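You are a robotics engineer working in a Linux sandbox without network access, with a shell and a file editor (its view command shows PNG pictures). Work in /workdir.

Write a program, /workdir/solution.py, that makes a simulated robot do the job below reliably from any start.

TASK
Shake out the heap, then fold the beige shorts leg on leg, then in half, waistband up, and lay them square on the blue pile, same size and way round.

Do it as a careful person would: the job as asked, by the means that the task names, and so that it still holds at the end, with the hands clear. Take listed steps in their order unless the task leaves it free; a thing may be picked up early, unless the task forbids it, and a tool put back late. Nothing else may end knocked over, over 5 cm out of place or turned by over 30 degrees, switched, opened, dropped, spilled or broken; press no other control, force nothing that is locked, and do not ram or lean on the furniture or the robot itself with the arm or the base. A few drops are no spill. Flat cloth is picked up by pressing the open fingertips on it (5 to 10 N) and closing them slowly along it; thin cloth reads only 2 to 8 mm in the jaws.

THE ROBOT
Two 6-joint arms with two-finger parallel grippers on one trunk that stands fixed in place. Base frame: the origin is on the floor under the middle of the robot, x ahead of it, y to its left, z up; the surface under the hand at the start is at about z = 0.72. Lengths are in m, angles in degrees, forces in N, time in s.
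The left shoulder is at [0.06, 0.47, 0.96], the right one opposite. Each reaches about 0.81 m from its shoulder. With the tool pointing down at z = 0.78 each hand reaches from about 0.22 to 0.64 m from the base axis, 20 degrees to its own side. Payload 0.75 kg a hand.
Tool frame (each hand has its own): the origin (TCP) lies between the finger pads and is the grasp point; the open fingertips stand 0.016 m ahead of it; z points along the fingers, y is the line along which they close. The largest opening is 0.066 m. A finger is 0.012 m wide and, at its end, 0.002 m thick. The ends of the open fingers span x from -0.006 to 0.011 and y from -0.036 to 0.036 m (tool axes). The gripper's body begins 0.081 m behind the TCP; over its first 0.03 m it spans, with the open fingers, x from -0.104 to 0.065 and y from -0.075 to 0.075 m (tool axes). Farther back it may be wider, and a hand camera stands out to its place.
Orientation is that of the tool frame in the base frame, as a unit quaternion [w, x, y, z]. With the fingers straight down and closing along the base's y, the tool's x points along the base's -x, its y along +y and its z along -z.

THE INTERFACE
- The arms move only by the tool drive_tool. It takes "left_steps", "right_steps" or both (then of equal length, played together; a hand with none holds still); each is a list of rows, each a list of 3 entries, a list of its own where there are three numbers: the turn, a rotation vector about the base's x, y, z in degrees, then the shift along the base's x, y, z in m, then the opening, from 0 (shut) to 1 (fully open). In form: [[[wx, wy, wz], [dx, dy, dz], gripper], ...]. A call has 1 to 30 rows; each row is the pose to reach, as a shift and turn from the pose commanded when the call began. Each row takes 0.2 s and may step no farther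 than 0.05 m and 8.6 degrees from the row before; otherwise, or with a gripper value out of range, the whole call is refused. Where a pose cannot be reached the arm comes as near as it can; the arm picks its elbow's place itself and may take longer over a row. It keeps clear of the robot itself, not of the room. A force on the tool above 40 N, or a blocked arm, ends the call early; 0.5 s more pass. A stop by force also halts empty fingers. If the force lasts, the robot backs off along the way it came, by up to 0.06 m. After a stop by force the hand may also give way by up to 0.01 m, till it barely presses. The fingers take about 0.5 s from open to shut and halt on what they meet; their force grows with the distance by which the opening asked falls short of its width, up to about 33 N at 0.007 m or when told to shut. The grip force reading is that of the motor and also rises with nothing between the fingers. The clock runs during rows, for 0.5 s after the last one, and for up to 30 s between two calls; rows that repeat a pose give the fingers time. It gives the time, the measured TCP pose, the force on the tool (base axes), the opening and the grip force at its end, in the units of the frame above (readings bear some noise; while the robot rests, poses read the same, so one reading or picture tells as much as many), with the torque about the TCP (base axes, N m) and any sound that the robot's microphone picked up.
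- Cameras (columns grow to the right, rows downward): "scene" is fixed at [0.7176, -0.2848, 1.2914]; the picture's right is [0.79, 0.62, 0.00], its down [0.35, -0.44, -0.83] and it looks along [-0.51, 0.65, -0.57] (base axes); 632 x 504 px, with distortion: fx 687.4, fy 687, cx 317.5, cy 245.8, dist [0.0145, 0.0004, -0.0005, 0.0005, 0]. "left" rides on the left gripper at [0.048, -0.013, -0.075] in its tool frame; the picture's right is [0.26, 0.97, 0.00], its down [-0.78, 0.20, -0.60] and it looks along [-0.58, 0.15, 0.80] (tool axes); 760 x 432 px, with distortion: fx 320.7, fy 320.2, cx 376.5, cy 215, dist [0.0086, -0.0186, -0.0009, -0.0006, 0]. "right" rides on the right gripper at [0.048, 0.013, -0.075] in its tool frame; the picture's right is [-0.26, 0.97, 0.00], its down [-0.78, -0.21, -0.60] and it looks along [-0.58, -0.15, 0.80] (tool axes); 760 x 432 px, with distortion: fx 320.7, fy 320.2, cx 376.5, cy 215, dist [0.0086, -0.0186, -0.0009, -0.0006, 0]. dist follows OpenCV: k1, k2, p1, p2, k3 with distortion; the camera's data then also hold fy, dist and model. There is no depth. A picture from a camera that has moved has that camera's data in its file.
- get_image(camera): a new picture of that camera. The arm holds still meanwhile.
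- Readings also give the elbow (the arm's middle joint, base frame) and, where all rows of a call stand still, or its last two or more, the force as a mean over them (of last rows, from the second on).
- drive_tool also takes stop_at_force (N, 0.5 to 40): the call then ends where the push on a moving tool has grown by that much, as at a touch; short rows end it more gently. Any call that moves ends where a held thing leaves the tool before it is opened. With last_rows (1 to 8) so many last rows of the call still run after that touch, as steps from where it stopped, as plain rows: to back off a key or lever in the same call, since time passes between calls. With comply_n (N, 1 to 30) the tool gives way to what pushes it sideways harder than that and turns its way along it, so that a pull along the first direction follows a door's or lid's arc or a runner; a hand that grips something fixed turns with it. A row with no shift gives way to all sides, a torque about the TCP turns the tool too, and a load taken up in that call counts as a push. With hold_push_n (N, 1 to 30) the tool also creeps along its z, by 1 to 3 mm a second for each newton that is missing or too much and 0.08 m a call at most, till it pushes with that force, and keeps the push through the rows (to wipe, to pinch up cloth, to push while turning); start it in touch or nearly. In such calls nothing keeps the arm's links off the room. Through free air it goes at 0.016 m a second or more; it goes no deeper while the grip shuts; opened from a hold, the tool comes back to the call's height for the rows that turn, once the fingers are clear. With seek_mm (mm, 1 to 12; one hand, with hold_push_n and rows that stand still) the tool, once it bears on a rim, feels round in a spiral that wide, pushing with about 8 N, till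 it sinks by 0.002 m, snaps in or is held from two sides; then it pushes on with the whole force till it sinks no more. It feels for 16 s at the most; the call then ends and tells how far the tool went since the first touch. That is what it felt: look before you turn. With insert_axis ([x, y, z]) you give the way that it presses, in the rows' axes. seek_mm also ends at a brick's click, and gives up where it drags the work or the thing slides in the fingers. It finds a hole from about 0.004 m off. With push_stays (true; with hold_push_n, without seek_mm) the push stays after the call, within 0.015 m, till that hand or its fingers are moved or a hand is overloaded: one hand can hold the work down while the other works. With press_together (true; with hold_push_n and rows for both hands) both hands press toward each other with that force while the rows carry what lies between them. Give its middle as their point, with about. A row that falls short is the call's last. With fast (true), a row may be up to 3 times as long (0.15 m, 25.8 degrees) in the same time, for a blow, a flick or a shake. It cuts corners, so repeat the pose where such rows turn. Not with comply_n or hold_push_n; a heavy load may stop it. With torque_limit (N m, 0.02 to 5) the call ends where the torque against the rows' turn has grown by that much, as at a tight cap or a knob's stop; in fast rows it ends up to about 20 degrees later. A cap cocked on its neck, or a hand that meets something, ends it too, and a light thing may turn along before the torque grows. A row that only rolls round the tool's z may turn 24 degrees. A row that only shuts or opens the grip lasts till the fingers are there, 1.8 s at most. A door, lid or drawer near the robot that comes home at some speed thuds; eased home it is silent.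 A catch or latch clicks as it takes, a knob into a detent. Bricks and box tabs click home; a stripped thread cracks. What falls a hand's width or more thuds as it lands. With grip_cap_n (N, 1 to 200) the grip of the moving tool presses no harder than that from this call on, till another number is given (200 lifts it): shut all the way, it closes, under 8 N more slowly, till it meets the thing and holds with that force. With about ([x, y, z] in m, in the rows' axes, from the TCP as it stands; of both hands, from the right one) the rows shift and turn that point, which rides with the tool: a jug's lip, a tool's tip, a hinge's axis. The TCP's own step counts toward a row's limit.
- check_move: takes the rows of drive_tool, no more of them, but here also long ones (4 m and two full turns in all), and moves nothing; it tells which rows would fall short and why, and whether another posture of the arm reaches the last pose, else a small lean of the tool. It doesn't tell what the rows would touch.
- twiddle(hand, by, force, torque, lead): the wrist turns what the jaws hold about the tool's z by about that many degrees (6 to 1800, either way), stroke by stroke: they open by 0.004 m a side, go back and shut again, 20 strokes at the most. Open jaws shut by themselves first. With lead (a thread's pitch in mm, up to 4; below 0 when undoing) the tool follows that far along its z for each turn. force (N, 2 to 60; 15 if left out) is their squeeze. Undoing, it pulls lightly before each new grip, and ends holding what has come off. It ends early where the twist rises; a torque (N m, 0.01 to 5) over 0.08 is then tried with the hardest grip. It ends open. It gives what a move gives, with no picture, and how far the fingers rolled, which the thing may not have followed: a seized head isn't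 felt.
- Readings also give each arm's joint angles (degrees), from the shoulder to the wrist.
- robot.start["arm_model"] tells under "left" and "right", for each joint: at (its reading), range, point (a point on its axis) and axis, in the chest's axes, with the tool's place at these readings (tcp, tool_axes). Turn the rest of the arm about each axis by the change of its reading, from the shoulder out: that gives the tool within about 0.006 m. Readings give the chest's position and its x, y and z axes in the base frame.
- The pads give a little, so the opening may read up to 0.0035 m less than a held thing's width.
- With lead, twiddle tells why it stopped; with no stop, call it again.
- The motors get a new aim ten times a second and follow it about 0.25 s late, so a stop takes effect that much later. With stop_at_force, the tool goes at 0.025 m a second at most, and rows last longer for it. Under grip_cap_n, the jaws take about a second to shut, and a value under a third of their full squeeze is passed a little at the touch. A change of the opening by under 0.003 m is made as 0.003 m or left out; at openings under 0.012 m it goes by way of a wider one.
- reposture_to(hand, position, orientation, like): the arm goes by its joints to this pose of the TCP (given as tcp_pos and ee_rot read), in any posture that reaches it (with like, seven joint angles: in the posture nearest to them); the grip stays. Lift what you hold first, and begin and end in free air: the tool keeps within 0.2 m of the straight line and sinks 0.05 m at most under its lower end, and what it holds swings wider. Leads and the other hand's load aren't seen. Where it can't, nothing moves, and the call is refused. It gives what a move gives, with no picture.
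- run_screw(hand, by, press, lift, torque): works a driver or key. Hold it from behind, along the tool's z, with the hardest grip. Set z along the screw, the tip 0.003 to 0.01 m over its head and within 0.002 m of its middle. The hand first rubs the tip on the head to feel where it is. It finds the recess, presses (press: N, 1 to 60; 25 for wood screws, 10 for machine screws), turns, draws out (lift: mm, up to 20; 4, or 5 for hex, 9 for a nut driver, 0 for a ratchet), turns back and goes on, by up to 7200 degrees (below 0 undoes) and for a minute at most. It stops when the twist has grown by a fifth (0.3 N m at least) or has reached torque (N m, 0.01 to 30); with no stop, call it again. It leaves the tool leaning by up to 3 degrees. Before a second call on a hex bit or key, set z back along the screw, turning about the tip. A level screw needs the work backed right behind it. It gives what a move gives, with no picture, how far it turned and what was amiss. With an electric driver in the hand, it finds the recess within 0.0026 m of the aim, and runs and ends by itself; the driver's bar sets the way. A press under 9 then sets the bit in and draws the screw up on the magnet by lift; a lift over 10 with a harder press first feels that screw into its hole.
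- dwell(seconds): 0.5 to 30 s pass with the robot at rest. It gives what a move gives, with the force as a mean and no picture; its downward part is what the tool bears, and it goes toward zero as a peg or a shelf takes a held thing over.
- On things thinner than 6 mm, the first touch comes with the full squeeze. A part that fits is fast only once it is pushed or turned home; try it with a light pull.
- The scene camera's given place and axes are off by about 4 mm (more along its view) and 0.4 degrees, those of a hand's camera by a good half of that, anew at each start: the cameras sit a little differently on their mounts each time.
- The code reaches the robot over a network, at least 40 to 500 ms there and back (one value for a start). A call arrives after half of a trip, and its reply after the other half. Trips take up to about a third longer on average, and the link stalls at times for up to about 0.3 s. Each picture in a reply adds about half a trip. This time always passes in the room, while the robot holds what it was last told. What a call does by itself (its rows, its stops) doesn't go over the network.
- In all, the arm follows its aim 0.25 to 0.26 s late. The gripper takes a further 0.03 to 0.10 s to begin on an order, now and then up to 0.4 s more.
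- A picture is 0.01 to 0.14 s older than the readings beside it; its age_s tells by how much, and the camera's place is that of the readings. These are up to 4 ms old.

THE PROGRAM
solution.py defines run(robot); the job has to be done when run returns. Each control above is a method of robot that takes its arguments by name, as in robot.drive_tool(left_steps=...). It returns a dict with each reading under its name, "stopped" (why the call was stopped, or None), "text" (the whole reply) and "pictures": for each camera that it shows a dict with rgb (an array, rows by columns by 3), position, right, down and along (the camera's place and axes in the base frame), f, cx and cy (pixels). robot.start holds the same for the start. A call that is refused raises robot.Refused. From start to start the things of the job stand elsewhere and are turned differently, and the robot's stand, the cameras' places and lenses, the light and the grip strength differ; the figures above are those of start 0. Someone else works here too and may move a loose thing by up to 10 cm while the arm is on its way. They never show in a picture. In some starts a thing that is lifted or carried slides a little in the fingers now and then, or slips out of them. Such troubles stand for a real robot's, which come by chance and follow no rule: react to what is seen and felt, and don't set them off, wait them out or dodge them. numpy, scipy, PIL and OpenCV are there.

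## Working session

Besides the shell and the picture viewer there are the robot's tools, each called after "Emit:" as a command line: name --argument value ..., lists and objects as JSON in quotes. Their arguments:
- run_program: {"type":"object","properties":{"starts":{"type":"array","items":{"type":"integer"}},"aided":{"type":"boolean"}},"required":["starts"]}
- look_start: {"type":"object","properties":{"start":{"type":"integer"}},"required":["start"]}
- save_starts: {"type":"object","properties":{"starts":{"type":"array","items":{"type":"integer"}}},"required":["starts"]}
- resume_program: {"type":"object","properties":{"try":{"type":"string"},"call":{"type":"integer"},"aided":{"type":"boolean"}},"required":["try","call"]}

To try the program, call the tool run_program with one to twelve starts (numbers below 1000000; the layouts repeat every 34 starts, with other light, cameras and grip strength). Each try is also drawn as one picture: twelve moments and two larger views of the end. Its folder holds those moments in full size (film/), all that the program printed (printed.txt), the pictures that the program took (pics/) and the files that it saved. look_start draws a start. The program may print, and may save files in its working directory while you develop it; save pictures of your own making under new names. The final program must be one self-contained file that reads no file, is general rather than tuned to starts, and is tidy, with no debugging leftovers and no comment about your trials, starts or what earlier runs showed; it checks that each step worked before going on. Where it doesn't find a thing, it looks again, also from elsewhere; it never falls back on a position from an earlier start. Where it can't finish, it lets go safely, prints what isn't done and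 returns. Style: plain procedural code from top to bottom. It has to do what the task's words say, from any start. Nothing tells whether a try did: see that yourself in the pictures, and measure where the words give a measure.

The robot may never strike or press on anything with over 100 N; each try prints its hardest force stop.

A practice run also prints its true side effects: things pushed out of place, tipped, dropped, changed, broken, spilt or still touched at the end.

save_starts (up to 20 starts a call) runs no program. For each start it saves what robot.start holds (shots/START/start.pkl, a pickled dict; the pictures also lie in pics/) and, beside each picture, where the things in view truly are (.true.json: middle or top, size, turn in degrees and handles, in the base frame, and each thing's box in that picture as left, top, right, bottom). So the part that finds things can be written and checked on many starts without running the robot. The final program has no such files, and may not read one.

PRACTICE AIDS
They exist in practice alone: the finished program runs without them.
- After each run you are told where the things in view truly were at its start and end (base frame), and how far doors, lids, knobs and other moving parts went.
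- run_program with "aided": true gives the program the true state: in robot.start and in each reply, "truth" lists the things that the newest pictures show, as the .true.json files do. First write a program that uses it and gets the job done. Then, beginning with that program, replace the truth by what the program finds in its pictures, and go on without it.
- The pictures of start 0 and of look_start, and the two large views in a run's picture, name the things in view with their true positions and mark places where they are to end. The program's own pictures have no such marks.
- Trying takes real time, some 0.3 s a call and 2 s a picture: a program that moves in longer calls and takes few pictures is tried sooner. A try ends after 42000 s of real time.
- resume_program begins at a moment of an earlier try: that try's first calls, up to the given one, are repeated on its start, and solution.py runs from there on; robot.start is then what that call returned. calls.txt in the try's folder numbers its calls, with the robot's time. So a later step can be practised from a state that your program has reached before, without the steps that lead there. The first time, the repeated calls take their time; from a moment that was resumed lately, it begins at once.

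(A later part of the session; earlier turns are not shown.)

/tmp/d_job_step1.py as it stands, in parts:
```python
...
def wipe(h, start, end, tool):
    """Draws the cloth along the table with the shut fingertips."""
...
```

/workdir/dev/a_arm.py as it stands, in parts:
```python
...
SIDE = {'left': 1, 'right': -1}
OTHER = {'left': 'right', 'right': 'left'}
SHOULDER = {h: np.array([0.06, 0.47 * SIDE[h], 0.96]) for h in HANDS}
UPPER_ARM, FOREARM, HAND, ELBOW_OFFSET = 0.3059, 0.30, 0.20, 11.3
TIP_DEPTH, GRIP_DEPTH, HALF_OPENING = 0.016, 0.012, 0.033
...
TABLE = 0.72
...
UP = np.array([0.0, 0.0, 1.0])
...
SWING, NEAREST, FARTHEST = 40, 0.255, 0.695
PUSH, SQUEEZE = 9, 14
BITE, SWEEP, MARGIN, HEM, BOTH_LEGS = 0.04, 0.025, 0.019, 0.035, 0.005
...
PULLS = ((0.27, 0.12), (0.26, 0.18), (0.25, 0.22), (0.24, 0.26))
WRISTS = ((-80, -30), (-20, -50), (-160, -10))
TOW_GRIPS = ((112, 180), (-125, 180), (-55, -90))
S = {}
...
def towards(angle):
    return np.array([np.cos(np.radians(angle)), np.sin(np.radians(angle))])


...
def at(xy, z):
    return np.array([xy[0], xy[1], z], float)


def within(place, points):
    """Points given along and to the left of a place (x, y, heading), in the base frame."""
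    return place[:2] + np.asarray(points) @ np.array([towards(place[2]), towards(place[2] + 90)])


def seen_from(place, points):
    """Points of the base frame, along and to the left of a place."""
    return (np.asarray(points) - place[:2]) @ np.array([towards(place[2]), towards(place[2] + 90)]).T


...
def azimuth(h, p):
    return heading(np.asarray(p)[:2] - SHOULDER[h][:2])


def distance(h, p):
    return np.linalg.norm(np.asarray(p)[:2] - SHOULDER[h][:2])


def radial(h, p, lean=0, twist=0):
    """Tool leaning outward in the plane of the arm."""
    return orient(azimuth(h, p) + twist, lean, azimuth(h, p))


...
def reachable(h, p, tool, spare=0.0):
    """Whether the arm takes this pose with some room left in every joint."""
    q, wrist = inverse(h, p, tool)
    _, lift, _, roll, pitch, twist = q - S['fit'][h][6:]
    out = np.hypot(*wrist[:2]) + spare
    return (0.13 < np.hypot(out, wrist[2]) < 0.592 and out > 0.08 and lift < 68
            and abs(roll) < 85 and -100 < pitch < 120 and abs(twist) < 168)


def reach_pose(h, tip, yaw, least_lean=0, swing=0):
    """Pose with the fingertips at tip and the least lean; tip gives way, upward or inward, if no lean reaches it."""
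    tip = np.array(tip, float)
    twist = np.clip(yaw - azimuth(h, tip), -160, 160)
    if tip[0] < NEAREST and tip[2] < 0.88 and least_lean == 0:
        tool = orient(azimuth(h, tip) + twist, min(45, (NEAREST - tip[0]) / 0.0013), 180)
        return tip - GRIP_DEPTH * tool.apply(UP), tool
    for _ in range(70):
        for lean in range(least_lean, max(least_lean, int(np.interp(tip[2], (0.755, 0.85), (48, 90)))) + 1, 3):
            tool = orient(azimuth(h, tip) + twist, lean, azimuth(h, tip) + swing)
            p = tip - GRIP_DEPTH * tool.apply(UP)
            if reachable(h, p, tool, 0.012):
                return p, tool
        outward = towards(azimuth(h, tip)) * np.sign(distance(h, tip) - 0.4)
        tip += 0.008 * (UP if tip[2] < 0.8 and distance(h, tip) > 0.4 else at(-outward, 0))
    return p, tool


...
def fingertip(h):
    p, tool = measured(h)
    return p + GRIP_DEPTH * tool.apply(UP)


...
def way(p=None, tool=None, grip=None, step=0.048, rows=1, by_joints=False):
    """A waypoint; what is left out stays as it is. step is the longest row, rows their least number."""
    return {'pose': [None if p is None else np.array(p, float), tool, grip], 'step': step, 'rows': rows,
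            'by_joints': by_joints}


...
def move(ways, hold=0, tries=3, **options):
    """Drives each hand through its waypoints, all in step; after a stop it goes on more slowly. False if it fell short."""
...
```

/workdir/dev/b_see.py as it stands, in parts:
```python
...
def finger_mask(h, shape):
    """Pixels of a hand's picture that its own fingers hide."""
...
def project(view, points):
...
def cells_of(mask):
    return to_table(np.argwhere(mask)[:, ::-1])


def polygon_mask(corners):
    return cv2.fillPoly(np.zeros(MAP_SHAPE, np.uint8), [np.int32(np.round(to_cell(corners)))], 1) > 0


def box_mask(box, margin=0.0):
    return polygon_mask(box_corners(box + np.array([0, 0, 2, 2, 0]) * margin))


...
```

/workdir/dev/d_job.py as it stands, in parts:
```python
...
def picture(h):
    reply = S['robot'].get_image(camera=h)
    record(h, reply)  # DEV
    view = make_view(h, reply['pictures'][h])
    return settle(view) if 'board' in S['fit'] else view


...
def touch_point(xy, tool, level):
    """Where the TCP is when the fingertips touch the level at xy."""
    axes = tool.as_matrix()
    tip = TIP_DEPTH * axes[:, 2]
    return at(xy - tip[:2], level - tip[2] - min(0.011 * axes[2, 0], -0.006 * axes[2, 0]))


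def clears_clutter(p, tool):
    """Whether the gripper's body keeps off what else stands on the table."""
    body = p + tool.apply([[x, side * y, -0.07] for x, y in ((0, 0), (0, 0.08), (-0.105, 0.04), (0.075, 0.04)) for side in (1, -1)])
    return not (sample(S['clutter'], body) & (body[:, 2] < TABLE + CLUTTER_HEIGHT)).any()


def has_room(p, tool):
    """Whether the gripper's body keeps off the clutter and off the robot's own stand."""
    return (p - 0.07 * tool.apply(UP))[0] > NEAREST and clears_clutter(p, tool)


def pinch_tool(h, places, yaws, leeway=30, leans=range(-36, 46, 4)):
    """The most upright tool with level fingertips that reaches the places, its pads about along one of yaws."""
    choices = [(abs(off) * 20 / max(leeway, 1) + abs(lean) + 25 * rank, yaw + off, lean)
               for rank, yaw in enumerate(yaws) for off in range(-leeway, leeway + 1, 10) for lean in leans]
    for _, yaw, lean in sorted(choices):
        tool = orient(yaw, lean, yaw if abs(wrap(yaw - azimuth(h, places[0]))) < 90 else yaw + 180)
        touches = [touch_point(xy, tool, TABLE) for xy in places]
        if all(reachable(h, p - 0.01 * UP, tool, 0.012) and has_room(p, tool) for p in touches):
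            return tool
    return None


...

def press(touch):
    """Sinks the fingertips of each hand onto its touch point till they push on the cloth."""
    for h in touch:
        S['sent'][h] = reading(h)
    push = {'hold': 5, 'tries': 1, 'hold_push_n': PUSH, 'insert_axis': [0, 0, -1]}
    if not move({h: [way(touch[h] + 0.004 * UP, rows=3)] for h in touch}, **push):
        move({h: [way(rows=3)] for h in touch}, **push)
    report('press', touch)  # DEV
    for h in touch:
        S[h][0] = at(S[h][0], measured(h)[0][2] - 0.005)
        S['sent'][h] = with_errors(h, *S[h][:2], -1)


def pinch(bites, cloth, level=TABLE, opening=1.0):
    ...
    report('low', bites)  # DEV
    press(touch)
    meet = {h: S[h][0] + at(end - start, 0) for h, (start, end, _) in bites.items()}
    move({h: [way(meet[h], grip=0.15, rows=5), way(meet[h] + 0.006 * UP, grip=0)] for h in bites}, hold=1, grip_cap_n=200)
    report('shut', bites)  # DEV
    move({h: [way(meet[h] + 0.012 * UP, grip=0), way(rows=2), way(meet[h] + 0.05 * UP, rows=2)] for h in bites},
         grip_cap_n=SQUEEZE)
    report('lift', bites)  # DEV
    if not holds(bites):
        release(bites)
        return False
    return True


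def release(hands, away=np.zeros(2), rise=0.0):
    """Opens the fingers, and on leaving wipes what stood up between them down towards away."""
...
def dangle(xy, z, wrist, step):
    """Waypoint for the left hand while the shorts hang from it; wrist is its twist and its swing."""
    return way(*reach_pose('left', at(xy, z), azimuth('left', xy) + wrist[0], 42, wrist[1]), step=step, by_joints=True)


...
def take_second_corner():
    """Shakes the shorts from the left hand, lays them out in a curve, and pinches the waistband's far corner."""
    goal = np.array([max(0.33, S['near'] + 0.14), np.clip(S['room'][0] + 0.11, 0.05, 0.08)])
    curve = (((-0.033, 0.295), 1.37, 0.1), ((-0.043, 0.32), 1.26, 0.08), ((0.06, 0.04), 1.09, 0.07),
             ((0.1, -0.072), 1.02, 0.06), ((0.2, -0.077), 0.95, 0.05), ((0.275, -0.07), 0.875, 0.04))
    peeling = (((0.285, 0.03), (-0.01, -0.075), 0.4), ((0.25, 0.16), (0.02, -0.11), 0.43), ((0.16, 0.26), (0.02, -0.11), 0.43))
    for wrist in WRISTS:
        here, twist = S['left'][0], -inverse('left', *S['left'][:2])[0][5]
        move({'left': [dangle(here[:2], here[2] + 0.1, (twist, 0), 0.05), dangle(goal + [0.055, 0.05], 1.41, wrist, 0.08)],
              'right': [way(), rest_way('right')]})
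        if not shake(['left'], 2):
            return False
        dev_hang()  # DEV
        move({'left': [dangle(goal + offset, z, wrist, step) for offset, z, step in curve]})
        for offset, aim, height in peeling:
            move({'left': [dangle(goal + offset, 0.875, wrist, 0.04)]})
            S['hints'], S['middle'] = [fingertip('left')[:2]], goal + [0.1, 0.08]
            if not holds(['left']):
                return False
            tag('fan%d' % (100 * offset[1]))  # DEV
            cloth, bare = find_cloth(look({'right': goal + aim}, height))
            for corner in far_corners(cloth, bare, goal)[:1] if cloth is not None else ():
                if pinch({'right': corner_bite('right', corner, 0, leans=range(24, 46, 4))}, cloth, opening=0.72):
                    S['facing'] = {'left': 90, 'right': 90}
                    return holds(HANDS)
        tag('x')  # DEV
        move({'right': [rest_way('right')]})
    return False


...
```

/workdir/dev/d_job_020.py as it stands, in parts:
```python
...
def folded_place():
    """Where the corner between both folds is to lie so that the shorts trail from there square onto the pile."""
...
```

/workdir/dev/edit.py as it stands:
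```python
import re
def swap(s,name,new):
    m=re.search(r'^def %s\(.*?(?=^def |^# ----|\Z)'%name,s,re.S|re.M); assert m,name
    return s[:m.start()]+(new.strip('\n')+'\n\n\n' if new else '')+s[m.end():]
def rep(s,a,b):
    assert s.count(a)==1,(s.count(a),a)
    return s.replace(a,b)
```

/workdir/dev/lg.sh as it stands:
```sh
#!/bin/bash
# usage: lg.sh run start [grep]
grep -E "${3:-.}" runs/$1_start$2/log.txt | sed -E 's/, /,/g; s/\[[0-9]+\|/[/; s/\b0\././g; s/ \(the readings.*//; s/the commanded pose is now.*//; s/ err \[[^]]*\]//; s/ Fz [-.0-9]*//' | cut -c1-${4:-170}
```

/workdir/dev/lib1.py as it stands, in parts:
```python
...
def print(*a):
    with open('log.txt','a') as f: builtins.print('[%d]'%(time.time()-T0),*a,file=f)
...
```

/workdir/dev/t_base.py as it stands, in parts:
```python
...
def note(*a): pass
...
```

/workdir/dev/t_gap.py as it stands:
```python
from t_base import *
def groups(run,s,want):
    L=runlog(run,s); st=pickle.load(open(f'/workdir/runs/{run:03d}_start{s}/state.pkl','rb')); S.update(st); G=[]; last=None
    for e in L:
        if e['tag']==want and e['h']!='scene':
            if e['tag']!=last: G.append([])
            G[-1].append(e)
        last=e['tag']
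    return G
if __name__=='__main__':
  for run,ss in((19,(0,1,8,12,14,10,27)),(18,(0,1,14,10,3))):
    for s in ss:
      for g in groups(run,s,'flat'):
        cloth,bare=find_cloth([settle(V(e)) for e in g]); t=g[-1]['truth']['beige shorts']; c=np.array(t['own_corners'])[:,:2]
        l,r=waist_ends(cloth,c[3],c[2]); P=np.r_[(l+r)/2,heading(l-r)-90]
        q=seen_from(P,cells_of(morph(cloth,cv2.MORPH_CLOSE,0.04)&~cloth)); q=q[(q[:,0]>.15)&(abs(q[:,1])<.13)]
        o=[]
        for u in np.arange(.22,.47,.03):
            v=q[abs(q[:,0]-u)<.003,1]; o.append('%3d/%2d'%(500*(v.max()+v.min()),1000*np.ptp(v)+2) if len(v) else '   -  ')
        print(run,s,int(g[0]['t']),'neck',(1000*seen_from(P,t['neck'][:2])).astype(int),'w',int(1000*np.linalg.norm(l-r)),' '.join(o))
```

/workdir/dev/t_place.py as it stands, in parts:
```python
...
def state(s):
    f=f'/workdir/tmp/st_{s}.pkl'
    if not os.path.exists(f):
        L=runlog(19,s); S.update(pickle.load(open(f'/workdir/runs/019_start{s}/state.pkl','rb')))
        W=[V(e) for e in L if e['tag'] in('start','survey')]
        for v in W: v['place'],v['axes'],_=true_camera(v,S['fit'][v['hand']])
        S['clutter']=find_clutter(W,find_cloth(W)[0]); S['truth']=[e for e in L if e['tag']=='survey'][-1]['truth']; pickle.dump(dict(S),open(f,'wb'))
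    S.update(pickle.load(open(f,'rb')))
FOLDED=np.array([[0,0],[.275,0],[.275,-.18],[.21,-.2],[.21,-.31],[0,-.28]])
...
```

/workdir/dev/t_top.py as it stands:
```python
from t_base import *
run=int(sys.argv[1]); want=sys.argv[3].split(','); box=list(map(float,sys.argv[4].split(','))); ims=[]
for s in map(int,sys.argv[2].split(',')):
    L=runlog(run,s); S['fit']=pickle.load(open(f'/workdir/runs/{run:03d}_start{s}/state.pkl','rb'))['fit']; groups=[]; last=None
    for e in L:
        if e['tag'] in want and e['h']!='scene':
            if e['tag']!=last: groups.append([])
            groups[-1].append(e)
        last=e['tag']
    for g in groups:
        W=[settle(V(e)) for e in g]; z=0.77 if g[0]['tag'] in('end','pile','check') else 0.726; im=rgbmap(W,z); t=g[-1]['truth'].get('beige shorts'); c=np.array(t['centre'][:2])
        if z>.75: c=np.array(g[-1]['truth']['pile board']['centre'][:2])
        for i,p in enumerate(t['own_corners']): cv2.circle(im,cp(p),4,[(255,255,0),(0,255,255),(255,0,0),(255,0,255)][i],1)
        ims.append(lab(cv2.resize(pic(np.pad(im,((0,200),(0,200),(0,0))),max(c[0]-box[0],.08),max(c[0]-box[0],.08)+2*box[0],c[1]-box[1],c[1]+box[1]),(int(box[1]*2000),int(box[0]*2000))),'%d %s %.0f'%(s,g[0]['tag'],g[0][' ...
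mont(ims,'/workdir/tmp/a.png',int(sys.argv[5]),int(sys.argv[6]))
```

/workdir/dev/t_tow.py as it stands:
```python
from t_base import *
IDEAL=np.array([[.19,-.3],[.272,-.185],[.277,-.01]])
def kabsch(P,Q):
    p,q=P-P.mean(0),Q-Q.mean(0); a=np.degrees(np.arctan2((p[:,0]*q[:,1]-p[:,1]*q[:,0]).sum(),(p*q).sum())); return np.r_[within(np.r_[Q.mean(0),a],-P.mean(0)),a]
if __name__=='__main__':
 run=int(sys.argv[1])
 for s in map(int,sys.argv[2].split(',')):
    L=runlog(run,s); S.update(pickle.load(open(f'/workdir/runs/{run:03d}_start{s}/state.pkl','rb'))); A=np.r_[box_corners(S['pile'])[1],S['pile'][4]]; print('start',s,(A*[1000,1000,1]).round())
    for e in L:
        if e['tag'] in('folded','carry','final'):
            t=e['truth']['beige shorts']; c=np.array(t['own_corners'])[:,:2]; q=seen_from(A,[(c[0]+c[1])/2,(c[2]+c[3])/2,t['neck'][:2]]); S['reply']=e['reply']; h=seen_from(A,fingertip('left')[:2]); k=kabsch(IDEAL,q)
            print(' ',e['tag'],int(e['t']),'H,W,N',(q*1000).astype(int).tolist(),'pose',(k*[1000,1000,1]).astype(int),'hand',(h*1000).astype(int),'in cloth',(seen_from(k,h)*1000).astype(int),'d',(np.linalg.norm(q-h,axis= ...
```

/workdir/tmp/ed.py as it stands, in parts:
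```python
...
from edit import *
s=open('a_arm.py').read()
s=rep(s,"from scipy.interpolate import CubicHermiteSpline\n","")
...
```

View /workdir/tmp/a.png

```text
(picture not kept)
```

```bash
cd /workdir/dev; cat t_base.py; cat t_shape.py; cat t_place.py; cat lib0.py | head -60
```

```text
import sys,time;sys.path.insert(0,'/workdir/dev')
from u import *
import os
for f in ('a_arm','b_see','c_find'):
    if os.path.exists(f'/workdir/dev/{f}.py'): exec(compile(open(f'/workdir/dev/{f}.py').read(),f'/workdir/dev/{f}.py','exec'))
def note(*a): pass
np.set_printoptions(precision=2,suppress=True,linewidth=220,legacy='1.25')
def V(e):
    S['reply']=e['reply']; v=make_view(e['h'],load(e['file'])); v['tag']=e['tag']; v['truth']=e['truth']; return v
def setup(run,s,fresh=False):
    L=runlog(run,s); f=f'/workdir/tmp/fit_{run}_{s}.pkl'
    if os.path.exists(f) and not fresh: S['fit']=pickle.load(open(f,'rb')); return L
    W=[V(e) for e in L if e['tag'] in('start','survey')]; t=time.time()
    S['fit']={'table':guess_table(W),'scene':np.zeros(6),'left':np.zeros(12),'right':np.zeros(12)}; t0=S['fit']['table'].copy()
    calibrate(W,(0.15,0.08,0.04)); S['fit']['board']=b0=guess_board(W,fit_box(find_pile(W))); calibrate(W,(0.04,0.02))
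    b=[e for e in L if e['tag']=='survey'][-1]['truth'].get('pile board'); B=S['fit']['board']
    if b: print(s,'%.1fs'%(time.time()-t),'table',S['fit']['table'].round(3),'init',((t0-S['fit']['table'])[:4]*1000).round(),'board0',((b0[:2]-b['centre'][:2])*1000).round(),'err',((B[:2]-b['centre'][:2])*1000).round(),(B[2:4]*1000).round(),round((B[4]-b['yaw']+45)%90-45,1))
    pickle.dump(S['fit'],open(f,'wb')); return L
def pic(im,x0,x1,y0,y1,k=2):
    a,b=np.round(to_cell([[x0,y0],[x1,y1]])).astype(int); a=np.maximum(a,0)
    return np.ascontiguousarray(im[a[1]*k:b[1]*k,a[0]*k:b[0]*k].transpose(1,0,2)[::-1,::-1,::-1])
def rgbmap(W,z,k=2):
    rows,cols=np.mgrid[0:MAP_SHAPE[0]*k,0:MAP_SHAPE[1]*k]/k; P=np.dstack([to_table(np.dstack([cols,rows])),np.full(rows.shape,z)]).astype(np.float32); out=np.zeros(P.shape,np.uint8)
    for v in W[::-1]:
        uv=project(v,P).astype(np.float32); m=cv2.remap(v['kind'],uv,None,0,borderValue=HIDDEN); m=(m!=HIDDEN)&((m!=0)|(out.sum(2)==0)); out[m]=cv2.remap(v['rgb'],uv,None,1)[m]
    return out
def cp(p,k=2): return tuple(np.round(to_cell(p)*k).astype(int).tolist())
def poly(im,P,col,k=2,closed=True): cv2.polylines(im,[np.int32(np.round(to_cell(P)*k))],closed,col,1)
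from t_tow import *
from t_gap import groups
run=int(sys.argv[1]); ims=[]; rng=np.random.default_rng(0)
for s in map(int,sys.argv[2].split(',')):
    pile=find_pile([settle(V(e)) for e in groups(run,s,'pile')[-1]]); S['pile']=fit_box(pile); S['goal']=S['pile'][[0,1,4]]; S['shape']=seen_from(S['goal'],outline(pile)); A=seen_from(S['goal'],box_corners(S['pile'])[1]); out=[]
    for g in groups(run,s,'folded')+[[e] for e in groups(run,s,'carry')[0]]+groups(run,s,'end')[:1]:
        W=[settle(V(e)) for e in g]; t=g[-1]['truth']['beige shorts']; c=np.array(t['own_corners'])[:,:2]; k=kabsch(IDEAL+A,np.array([(c[0]+c[1])/2,(c[2]+c[3])/2,t['neck'][:2]])); tg=g[0]['tag']
        if tg=='end': guess=S['goal']; p=find_shape(W,guess,guess[:2],.3)
        else: h=fingertip('left')[:2]; a=k[2]-10; guess=np.r_[within(np.r_[h,a],-A-[.033,-.02]),a]; p=find_shape(W,guess,h,1 if tg=='folded' else 8)
        out.append('%s %s'%(tg[0],((p-k)*[1000,1000,1]).round().astype(int).tolist())+(' g%s'%((seen_from(p,h)-A)*1000).round() if tg=='folded' else ''))
        if tg!='carry':
            im=rgbmap(W,.772 if tg=='end' else .732); poly(im,within(p,S['shape']),(255,0,0)); poly(im,within(k,S['shape']),(255,255,0)); im=np.pad(im,((0,200),(0,200),(0,0))); ims.append(lab(cv2.resize(pic(im,p[0]-.24,p[0]+.24,p[1]-.24,p[1]+.24),(480,480)),str(s)))
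    print(s,' '.join(out).replace(', ',','))
mont(ims,'/workdir/tmp/a.png',4,400)
from t_base import *
exec(open('/workdir/dev/d_job.py').read())
def state(s):
    f=f'/workdir/tmp/st_{s}.pkl'
    if not os.path.exists(f):
        L=runlog(19,s); S.update(pickle.load(open(f'/workdir/runs/019_start{s}/state.pkl','rb')))
        W=[V(e) for e in L if e['tag'] in('start','survey')]
        for v in W: v['place'],v['axes'],_=true_camera(v,S['fit'][v['hand']])
        S['clutter']=find_clutter(W,find_cloth(W)[0]); S['truth']=[e for e in L if e['tag']=='survey'][-1]['truth']; pickle.dump(dict(S),open(f,'wb'))
    S.update(pickle.load(open(f,'rb')))
FOLDED=np.array([[0,0],[.275,0],[.275,-.18],[.21,-.2],[.21,-.31],[0,-.28]])
if __name__=='__main__':
  ims=[]
  for s in (0,1,6,8,12,14,10,21,3,5,17,27):
    state(s); im=np.zeros((1760,960,3),np.uint8); up=lambda m:np.kron(m,np.ones((2,2)))>0
    im[up(box_mask(S['fit']['table']))]=(40,90,60); im[up(S['clutter'])]=(120,120,120); im[up(box_mask(S['fit']['board']))]=(150,110,50); im[up(box_mask(S['pile']))]=(50,60,160)
    [poly(im,box_corners(np.r_[b['centre'][:2],b['size'][:2],b['yaw']]),(255,255,255)) for n,b in S['truth'].items() if 'size' in b and 'shorts' not in n and 'board' not in n]
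    d=doubled_place(); f=folded_place(); cv2.polylines(im,[np.int32(to_cell(within(d,DOUBLED))*2)],1,(255,255,0),3); cv2.polylines(im,[np.int32(to_cell(within(f,FOLDED))*2)],1,(255,80,80),3)
    c=np.r_[within(f,(.115,-.158)),f[2]]; tr,miss=tow_path(within(f,(0,-.025)),c,S['pile'][[0,1,4]]); cv2.polylines(im,[np.int32(to_cell(tr)*2)],0,(255,160,160),2)
    cv2.circle(im,cp(SHOULDER['right']),690,(0,255,255),1)
    ac=towards(d[2]+90); ok=[]; note=lambda *a: ok.append(a[3:]); ridge_bite('left',d[:2],-ac,d[2]-90,1); ridge_bite('right',within(d,DOUBLED[4]),ac,d[2]-90,1)
    print(s,d,f,round(miss,3),ok)
    ims.append(lab(pic(im,.08,.95,-.35,.85),str(s)))
  mont(ims,'/workdir/tmp/a.png',4,400)
import time, pickle
import numpy as np, cv2
from scipy.spatial.transform import Rotation as Rot, Slerp
TABLE=0.72
SH={'left':np.array([0.06,0.47,0.96]),'right':np.array([0.06,-0.47,0.96])}
S={}
def q2r(q): return Rot.from_quat([q[1],q[2],q[3],q[0]])
def r2q(r):
    q=r.as_quat(); return [float(q[3]),float(q[0]),float(q[1]),float(q[2])]
DOWN=q2r([0,0,1,0])
def orient(yaw=0,tilt=0,tdir=None):
    if tdir is None: tdir=yaw
    a=np.radians(tdir)
    return Rot.from_rotvec(np.radians(tilt)*np.array([np.sin(a),-np.cos(a),0]))*Rot.from_euler('z',yaw,degrees=True)*DOWN
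def azim(h,p): return np.degrees(np.arctan2(p[1]-SH[h][1],p[0]-SH[h][0]))
def init(robot):
    S['robot']=robot; S['last']=robot.start; S['log']=[]
    for h in SH:
        S[h]=[np.array(robot.start[h+'_tcp_pos']),q2r(robot.start[h+'_ee_rot']),1.0 if robot.start[h+'_width']>0.03 else 0.0]
def pos(h): return np.array(S['last'][h+'_tcp_pos'])
def rot(h): return q2r(S['last'][h+'_ee_rot'])
def report(tag,hands=SH):
    r=S['last']
    for h in hands:
        print(tag,'t=%.1f'%r['time_s'],h,'cmd',np.round(S[h][0],3),'err',np.round((pos(h)-S[h][0])*1000).astype(int),'rerr',np.round(np.degrees((rot(h)*S[h][1].inv()).as_rotvec()),1),'F',r[h+'_force'],'w',r[h+'_width'],'g',r[h+'_grasp_force'],'q',r[h+'_joint angles'],r['stopped'] or '')
def truth():
    for t in S['last'].get('truth',[]) or []:
        if isinstance(t,dict) and t['name'].startswith('beige'): print('   TRUTH',{k:v for k,v in t.items() if k not in('name','box')})
def move(left=None,right=None,step=0.04,turn=8,hold=0,**kw):
    """left/right: list of (pos,rot,grip) waypoints, None entries keep"""
    ways={h:w for h,w in (('left',left),('right',right)) if w is not None}
    ways={h:(w if isinstance(w,list) else [w]) for h,w in ways.items()}
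    cur={h:list(S[h]) for h in ways}; path={h:[] for h in ways}
    for k in range(len(next(iter(ways.values())))):
        tg={h:[cur[h][i] if ways[h][k][i] is None else ways[h][k][i] for i in range(3)] for h in ways}
        n=1
        for h in ways:
            tg[h][0]=np.array(tg[h][0],float)
            n=max(n,np.linalg.norm(tg[h][0]-cur[h][0])/step,np.degrees((tg[h][1]*cur[h][1].inv()).magnitude())/turn, ways[h][k][3] if len(ways[h][k])>3 else 1)
        n=int(np.ceil(n-1e-9))
        for h in ways:
            rv=(tg[h][1]*cur[h][1].inv()).as_rotvec()
            for i in range(1,n+1):
                s=i/n
                path[h].append([cur[h][0]+(tg[h][0]-cur[h][0])*s,Rot.from_rotvec(rv*s)*cur[h][1],cur[h][2]+(tg[h][2]-cur[h][2])*s])
        cur=tg
    for h in ways: path[h]+=[path[h][-1]]*hold
    N=len(next(iter(path.values())))
    for a in range(0,N,30):
        args={h+'_steps':[[np.degrees((p[1]*S[h][1].inv()).as_rotvec()).tolist(),(p[0]-S[h][0]).tolist(),float(np.clip(p[2],0,1))] for p in path[h][a:a+30]] for h in ways}
        r=S['robot'].drive_tool(**args,**kw); S['last']=r
        for h in ways: S[h]=list(path[h][a:a+30][-1])
        short=[(k,v) for k,v in r.items() if 'reach' in k]
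        if r['stopped'] or short:
            print('STOPPED',r['stopped'],short)
            for h in ways: S[h][0]=pos(h); S[h][1]=rot(h)
            break
    return r
def snap(c):
    r=S['robot'].get_image(camera=c)
```

```bash
cd /workdir/dev; grep -n -A16 "^def wipe" d_job_020.py; cat > /tmp/ed1.py <<'EOF'
import sys; sys.path.insert(0,'/workdir/dev')
from edit import *
s=open('a_arm.py').read()
s=rep(s,"and abs(roll) < 85 and -100 < pitch < 120 and","and abs(roll) < 85 and 12 < pitch < 120 and")
s=rep(s,"""        for lean in range(least_lean, max(least_lean, int(np.interp(tip[2], (0.755, 0.85), (48, 90)))) + 1, 3):
""","""        most_lean = max(least_lean, int(np.interp(tip[2], (0.755, 0.85), (48, 90))))
        for lean in [*range(least_lean, most_lean + 1, 3), *range(least_lean - 3, -1, -3)]:
""")
open('a_arm.py','w').write(s)
EOF
python3 /tmp/ed1.py
cat > t_watch.py <<'EOF'
from t_place import *
def cam(p,tool):
    M=tool.as_matrix(); ax=np.array([[-.26,.97,0],[-.78,-.21,-.6],[-.58,-.15,.8]])@M.T
    return dict(place=p+M@[.048,.013,-.075],axes=ax,f=320,fy=320,cx=376,cy=215,dist=np.zeros(5))
S['reply']={'right_width':.066}; fm=finger_mask('right',(432,760))
def vis(v,P):
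    uv=np.round(project(v,P)).astype(int); ok=(uv[:,0]>=0)&(uv[:,0]<760)&(uv[:,1]>=0)&(uv[:,1]<432); ok[ok]=~fm[uv[ok,1],uv[ok,0]]; return ok.mean()
res={}
for s in (0,1,6,8,12,14,10,21,3,5,17,27):
    state(s); f=folded_place(); xy=S['pile'][:2]; c=within(f,(.13,-.15))
    P=np.c_[cells_of(box_mask(S['pile'],.04))[::40],np.full(len(cells_of(box_mask(S['pile'],.04))[::40]),.77)]; Q=cells_of(polygon_mask(within(f,FOLDED)+.35*(xy-c)))[::40]; Q=np.c_[Q,np.full(len(Q),.73)]
    print(s,S['pile'],f,round(distance('right',xy),2))
    for out,z in((.44,1.34),(.40,1.38),(.465,1.29)):
      for da in(-12,-8,-4,0):
        for tw in(-165,-150,165):
          for add in(14,20,26,32,38):
            w=at(SHOULDER['right'][:2]+out*towards(azimuth('right',xy)+da),z); tool=radial('right',w,add+np.degrees(np.arctan2(distance('right',xy)-.53,.55)),tw); p=w+HAND*tool.apply(UP); v=cam(p,tool)
            res.setdefault((out,z,da,tw,add),[]).append((vis(v,P),vis(v,Q),reachable('right',p,tool)))
for k in sorted(res,key=lambda k:-np.mean(res[k],0)@[2,1,3])[:12]: print(k,np.mean(res[k],0),np.min(res[k],0))
EOF
python3 t_watch.py
```

```text
139:def wipe(h, start, end, tool):
140-    """Draws the cloth along the table with the shut fingertips."""
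141-    touch = touch_point(start, tool, TABLE)
142-    move({h: [way(touch + 0.12 * UP, tool, 0.15, 0.11, by_joints=True), way(touch + 0.055 * UP), way(touch + 0.025 * UP)]})
143-    press({h: touch}, PUSH / 2)
144-    stop = S[h][0] + at(end - start, 0)
145-    move({h: [way(stop, step=0.012), way(rows=2), way(stop + 0.06 * UP, rows=2)]})
146-
147-
148-def pinch(bites, cloth, level=TABLE, opening=1.0):
149-    """Presses the open fingertips down and closes them; a bite is where they land, where they meet, and the tool."""
150-    if any(tool is None for _, _, tool in bites.values()):
151-        note('no tool', {h: b[0].round(3) for h, b in bites.items()})  # DEV
152-        return False
153-    S['facing'].update({h: 90 * np.sign(tool.apply([-1, 0, 0])[1]) for h, (_, _, tool) in bites.items()})
154-    touch = {h: touch_point(start - SKID * towards(azimuth(h, start)), tool, level) for h, (start, _, tool) in bites.items()}
155-    ways = {}
0 [ 0.41  0.54  0.28  0.31 14.52] [  0.51   0.38 -35.  ] 1.07
1 [ 0.41  0.53  0.28  0.31 -1.17] [  0.49   0.35 -35.  ] 1.06
6 [ 0.4   0.63  0.28  0.32 11.63] [  0.51   0.44 -40.  ] 1.16
8 [0.39 0.53 0.28 0.31 3.54] [  0.51   0.37 -40.  ] 1.05
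12 [  0.4    0.42   0.28   0.31 -10.89] [  0.42   0.24 -15.  ] 0.95
14 [0.41 0.52 0.28 0.31 6.17] [  0.51   0.35 -40.  ] 1.05
10 [0.41 0.47 0.27 0.31 0.  ] [  0.45   0.29 -20.  ] 1.0
21 [ 0.4   0.65  0.27  0.31 -2.73] [  0.51   0.43 -40.  ] 1.17
3 [ 0.46  0.43  0.27  0.31 13.87] [  0.45   0.25 -15.  ] 0.98
5 [  0.44   0.37   0.27   0.31 -21.41] [  0.4    0.19 -10.  ] 0.92
17 [  0.38   0.39   0.27   0.31 -11.89] [  0.4   0.2 -10. ] 0.92
27 [ 0.38  0.54  0.28  0.31 -1.62] [  0.48   0.35 -30.  ] 1.06
(0.4, 1.38, 0, -150, 14) [0.99 0.99 1.  ] [0.96 0.95 1.  ]
(0.4, 1.38, -4, -150, 14) [0.97 1.   1.  ] [0.92 1.   1.  ]
(0.44, 1.34, 0, -150, 14) [0.98 0.98 1.  ] [0.94 0.95 1.  ]
(0.4, 1.38, 0, -150, 20) [0.96 1.   1.  ] [0.94 1.   1.  ]
(0.44, 1.34, -4, -150, 14) [0.96 1.   1.  ] [0.9  0.99 1.  ]
(0.465, 1.29, 0, -150, 20) [0.95 1.   1.  ] [0.92 1.   1.  ]
(0.44, 1.34, 0, -150, 20) [0.95 1.   1.  ] [0.92 1.   1.  ]
(0.465, 1.29, 0, -150, 14) [0.96 0.95 1.  ] [0.89 0.91 1.  ]
(0.4, 1.38, -8, -150, 14) [0.96 0.96 1.  ] [0.88 0.92 1.  ]
(0.465, 1.29, -4, -150, 14) [0.93 1.   1.  ] [0.83 0.99 1.  ]
(0.4, 1.38, -4, -150, 20) [0.92 1.   1.  ] [0.91 1.   1.  ]
(0.44, 1.34, -8, -150, 14) [0.94 0.94 1.  ] [0.85 0.9  1.  ]
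```

```bash
cd /workdir/dev; cat > /tmp/ed2.py <<'EOF'
import sys; sys.path.insert(0,'/workdir/dev')
from edit import *
s=open('d_job.py').read()
s=swap(s,'watch','''
def watch():
    """A picture of the pile and what lies beside it, from the right hand high on its own side."""
    wrist = at(SHOULDER['right'][:2] + 0.4 * towards(azimuth('right', S['pile'])), 1.38)
    tool = radial('right', wrist, 15 + np.degrees(np.arctan2(distance('right', S['pile']) - 0.53, 0.55)), -150)
    if (tool * S['right'][1].inv()).magnitude() > np.radians(5):
        move({'right': [way(wrist + HAND * tool.apply(UP), tool, 1, 0.12, by_joints=True)]}, hold=1)
    return picture('right')
''')
s=swap(s,'has_room','''
def has_room(p, tool):
    """Whether the gripper and the wrist keep off the clutter and off the robot's own stand."""
    along = tool.apply(UP)[0]
    return p[0] - 0.07 * along > NEAREST and p[0] - 0.29 * along > NEAREST - 0.08 and clears_clutter(p, tool)


def clears_arm(h, other, p, tool):
    """Whether the wrist keeps off the other arm while that one reaches for other."""
    return other is None or abs(seen_from(np.r_[other, azimuth(OTHER[h], other)], (p - HAND * tool.apply(UP))[:2])[1]) > 0.195
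''')
s=rep(s,"def pinch_tool(h, places, yaws, leeway=30, leans=range(-36, 46, 4)):","def pinch_tool(h, places, yaws, leeway=30, leans=range(-36, 46, 4), other=None):")
s=rep(s,"        if all(reachable(h, p - 0.01 * UP, tool, 0.012) and has_room(p, tool) for p in touches):",
"        if all(reachable(h, p - 0.01 * UP, tool, 0.012) and has_room(p, tool) and clears_arm(h, other, p, tool) for p in touches):")
s=swap(s,'ridge_bite','''
def ridge_bite(h, edge, outward, yaw, other=None):
    """A pinch of all layers next to an edge: both fingers stand on the cloth, with the pads as near yaw as the arm allows."""
    for off in range(0, 91, 10):
        place = edge - outward * (MARGIN + HALF_OPENING * towards(off)[1])
        tool = pinch_tool(h, [place], [yaw - SIDE[h] * off], 0, other=other)
        if tool is not None:
            break
    note('ridge', h, place, off, None if tool is None else round(np.degrees(np.arccos(-0.999999 * tool.apply(UP)[2]))))  # DEV
    return [place, place - 0.002 * outward, tool]
''')
s=rep(s,'''def press(touch):
    """Sinks''','''def press(touch, force=PUSH):
    """Sinks''')
s=rep(s,"'hold_push_n': PUSH,","'hold_push_n': force,")
s=rep(s,'''def pinch(bites, cloth,''','''def wipe(h, start, end):
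    """Draws the cloth along the table with the fingertips."""
    tool = pinch_tool(h, [start, end], [azimuth(h, start)])
    if tool is not None:
        touch = touch_point(start, tool, TABLE)
        move({h: [way(touch + 0.15 * UP, tool, 0.5, 0.11, by_joints=True), way(touch + 0.055 * UP), way(touch + 0.025 * UP)]})
        press({h: touch}, PUSH / 2)
        stop = S[h][0] + at(end - start, 0)
        move({h: [way(stop, step=0.012), way(rows=2), way(stop + 0.1 * UP)]})


def pinch(bites, cloth,''')
s=rep(s,"""    if not holds(bites):
        release(bites)
        return False
""","""    if not holds(bites, 0.0012):
        release(bites)
        return False
""")
s=swap(s,'holds','''
def holds(hands, least=0.0005):
    return all(least < S['reply'][h + '_width'] < 0.035 for h in hands)
''')
# second corner
s=rep(s,"""    goal = np.array([max(0.33, S['near'] + 0.14), np.clip(S['room'][0] + 0.11, 0.05, 0.08)])
""","""    usual = np.array([max(0.33, S['near'] + 0.14), np.clip(S['room'][0] + 0.11, 0.05, 0.08)])
    aside = np.clip(S['room'][1] - 0.24 - usual[1], -0.08, 0)
    goal, shear = usual + [0, aside], np.array([[1, -aside / 0.55], [0, 1]])
""")
s=rep(s,"dangle(goal + offset, z, wrist, step)","dangle(goal + offset @ shear, z, wrist, step)")
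s=rep(s,"dangle(goal + offset, 0.875","dangle(goal + offset @ shear, 0.875")
s=rep(s,"leans=range(24, 46, 4)","leans=range(16, 46, 4), other=fingertip('left')[:2]")
open('d_job.py','w').write(s)
s=open('a_arm.py').read()
s=rep(s,"(-160, -10))","(-50, -40))")
open('a_arm.py','w').write(s)
EOF
python3 /tmp/ed2.py; for s in 0 5 17 12 3 6 21; do ./lg.sh 2>/dev/null; cd /workdir; dev/lg.sh 021 $s "survey|corner \*" 130 | head -4; cd dev; done
```

```text
[9.5] survey .18 [-.122,.342] [.409,.543,.274,.311,13.496] [-.4,.1,.2,.5,.4,1.7] [-1.6,-.1,.4,4.0,1.8,-3.8]
[17.6]    corner * [.552,.168] 94 round 2.4 runs [.084,.048] span .0
[17.6]    corner * [.535,.01] 123 round 6.3 runs [.038,.062] span .0
[43.5]    corner * [.334,.059] 97 round 2.9 runs [.156,.05] span .308
[9.7] survey .186 [-.286,.16] [.44,.371,.272,.31,-21.413] [-.1,-.2,.3,-.4,.1,-4.3] [-1.2,-.2,.9,3.6,-1.0,4.8]
[18.6]    corner * [.557,.014] 95 round 2.5 runs [.08,.04] span .0
[18.6]    corner * [.541,-.135] 116 round 5.8 runs [.038,.07] span .0
[10.6] survey .183 [-.236,.196] [.382,.393,.275,.312,-11.81] [-.1,-.1,-.4,.5,1.7,-2.3] [-.3,-.1,.4,1.4,.1,1.2]
[19.5]    corner * [.355,-.097] 99 round 1.5 runs [.058,.058] span .0
[9.2] survey .182 [-.17,.224] [.397,.42,.275,.312,-10.713] [2.1,.0,.5,-4.9,1.0,.7] [.2,-.4,.9,1.0,-.9,1.8]
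[17.6]    corner * [.555,.068] 90 round 2.8 runs [.08,.038] span .0
[43.9]    corner * [.333,.052] 114 round 6.6 runs [.184,.036] span .309
[10.1] survey .186 [-.31,.227] [.455,.43,.272,.309,14.036] [1.0,-.3,.3,-2.9,-1.8,-2.0] [1.2,.2,-.0,-3.6,-.7,1.8]
[19.0]    corner * [.562,.018] 94 round 2.8 runs [.08,.04] span .0
[37.4]    corner * [.56,.028] 109 round 4.0 runs [.048,.042] span .0
[64.1]    corner * [.332,.071] 101 round 4.6 runs [.13,.036] span .309
[15.8] survey .136 [-.006,.43] [.404,.634,.276,.315,11.725] [.4,.1,-.4,-2.2,-.5,-1.4] [-2.1,-.4,.3,5.1,.8,2.7]
[26.5]    corner * [.308,.15] 91 round 2.0 runs [.06,.048] span .0
[26.5]    corner * [.328,.306] 131 round 6.5 runs [.038,.058] span .0
[56.6]    corner * [.352,.055] 103 round 3.5 runs [.174,.056] span .295
[14.2] survey .128 [-.058,.475] [.403,.65,.274,.312,-2.834] [-.6,.4,-.2,3.3,1.1,.5] [-1.2,-.9,.0,4.7,.3,2.0]
[24.3]    corner * [.507,.225] 95 round 2.0 runs [.084,.05] span .0
[55.8]    corner * [.32,.052] 102 round 3.5 runs [.166,.072] span .318
```

```bash
cd /workdir/dev; cat > /tmp/ed3.py <<'EOF'
import sys; sys.path.insert(0,'/workdir/dev')
from edit import *
s=open('d_job.py').read()
s=rep(s,"""    usual = np.array([max(0.33, S['near'] + 0.14), np.clip(S['room'][0] + 0.11, 0.05, 0.08)])
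    aside = np.clip(S['room'][1] - 0.24 - usual[1], -0.08, 0)
    goal, shear = usual + [0, aside], np.array([[1, -aside / 0.55], [0, 1]])
""","""    goal = np.array([max(0.33, S['near'] + 0.14), np.clip(S['room'][0] + 0.11, min(0.05, S['room'][1] - 0.24), 0.08)])
    shear = np.array([[1, max(0.05 - goal[1], 0) / 0.55], [0, 1]])
""")
open('d_job.py','w').write(s)
EOF
python3 /tmp/ed3.py; cd /workdir; for s in 0 1 6 21 8 12 14 10 27; do echo == $s; dev/lg.sh 021 $s "\] (place|doubled|ridge)" 120 | head -6; done; cd dev; python3 t_top.py 21 1,6,21,8,12 doubled 0.32,0.36 3 460
```

```text
== 0
[96.0] ridge right [.282,.11] 20 16
[133.3] place [.56,.18,100.0]
[144.1] ridge left [.558,.175] 0 0
[144.1] ridge right [.336,.149] 30 36
[144.1] doubled [.575,.177,96.659] [[.0,-.002],[-.0,.276]] true [[.191,.193],[.188,.274],[-.284,.162],[-.249,.198],[-.27
[165.3] place [.505,.385,-35.0]
== 1
[95.2] ridge right [.314,.126] 90 24
[131.4] place [.54,.18,100.0]
[142.4] ridge left [.509,.201] 0 0
[142.4] ridge right [.33,.163] 30 40
[142.4] doubled [.531,.205,101.868] [[.0,.004],[.0,.238]] true [[.171,.11],[.204,.227],[-.229,.173],[-.246,.203],[-.27,.
[156.0] ridge right [.343,.166] 30 44
== 6
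[122.2] ridge right [.323,.135] 20 32
[174.4] place [.5,.285,110.0]
[187.9] ridge left [.511,.268] 0 0
[187.9] ridge right [.348,.219] 90 None
[187.9] doubled [.53,.274,106.659] [[.0,.0],[.0,.242]] true [[.203,.101],[.133,.2],[-.24,.165],[-.224,.19],[-.233,.017]]
[190.8] ridge left [.516,.253] 0 0
== 21
[116.9] ridge right [.316,.125] 90 24
[158.2] place [.52,.24,105.0]
[170.9] ridge left [.499,.26] 0 0
[170.9] ridge right [.335,.217] 90 None
[170.9] doubled [.519,.266,105.006] [[.0,.002],[.0,.236]] true [[.164,.091],[.198,.225],[-.256,.165],[-.27,.213],[-.273,
[173.4] ridge left [.498,.263] 0 0
== 8
[98.1] ridge right [.307,.07] 0 8
[137.2] place [.57,.15,100.0]
[148.0] ridge left [.552,.168] 0 0
[148.0] ridge right [.334,.139] 90 32
[148.0] doubled [.571,.17,97.388] [[.0,.0],[.0,.282]] true [[.186,.274],[.189,.275],[-.281,.17],[-.277,.176],[-.284,.008
[160.1] ridge left [.542,.167] 0 0
== 12
[95.7] ridge right [.329,.06] 90 8
[130.5] place [.52,.0,80.0]
[141.3] ridge left [.517,-.0] 0 28
[141.3] ridge right [.287,.048] 0 0
[141.3] doubled [.536,-.004,78.071] [[-.0,-.0],[.0,.274]] true [[.21,.247],[.188,.25],[-.285,.148],[-.262,.206],[-.277,.
[146.6] ridge left [.52,.0] 0 28
== 14
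[98.2] ridge right [.309,.117] 20 28
[135.9] place [.56,.165,100.0]
[147.4] ridge left [.561,.161] 0 4
[147.4] ridge right [.347,.144] 90 40
[147.4] doubled [.575,.163,94.694] [[-.0,-.004],[.0,.272]] true [[.201,.284],[.17,.29],[-.288,.149],[-.257,.205],[-.253,
[161.4] ridge left [.551,.161] 0 4
== 10
[97.0] ridge right [.296,.066] 0 4
[133.7] place [.58,.12,90.0]
[145.0] ridge left [.569,.125] 0 12
[145.0] ridge right [.355,.145] 40 40
[145.0] doubled [.586,.123,84.695] [[.0,-.002],[-.0,.268]] true [[.168,.264],[.171,.256],[-.265,.162],[-.256,.176],[-.25
[170.0] place [.445,.295,-20.0]
== 27
[93.5] ridge right [.313,.066] 0 8
[131.2] place [.57,.135,100.0]
[142.0] ridge left [.569,.15] 0 8
[142.0] ridge right [.348,.131] 50 28
[142.0] doubled [.588,.151,94.868] [[.0,.0],[.0,.278]] true [[.194,.255],[.184,.279],[-.286,.18],[-.268,.19],[-.282,.01]
[154.8] ridge left [.559,.149] 0 8
```

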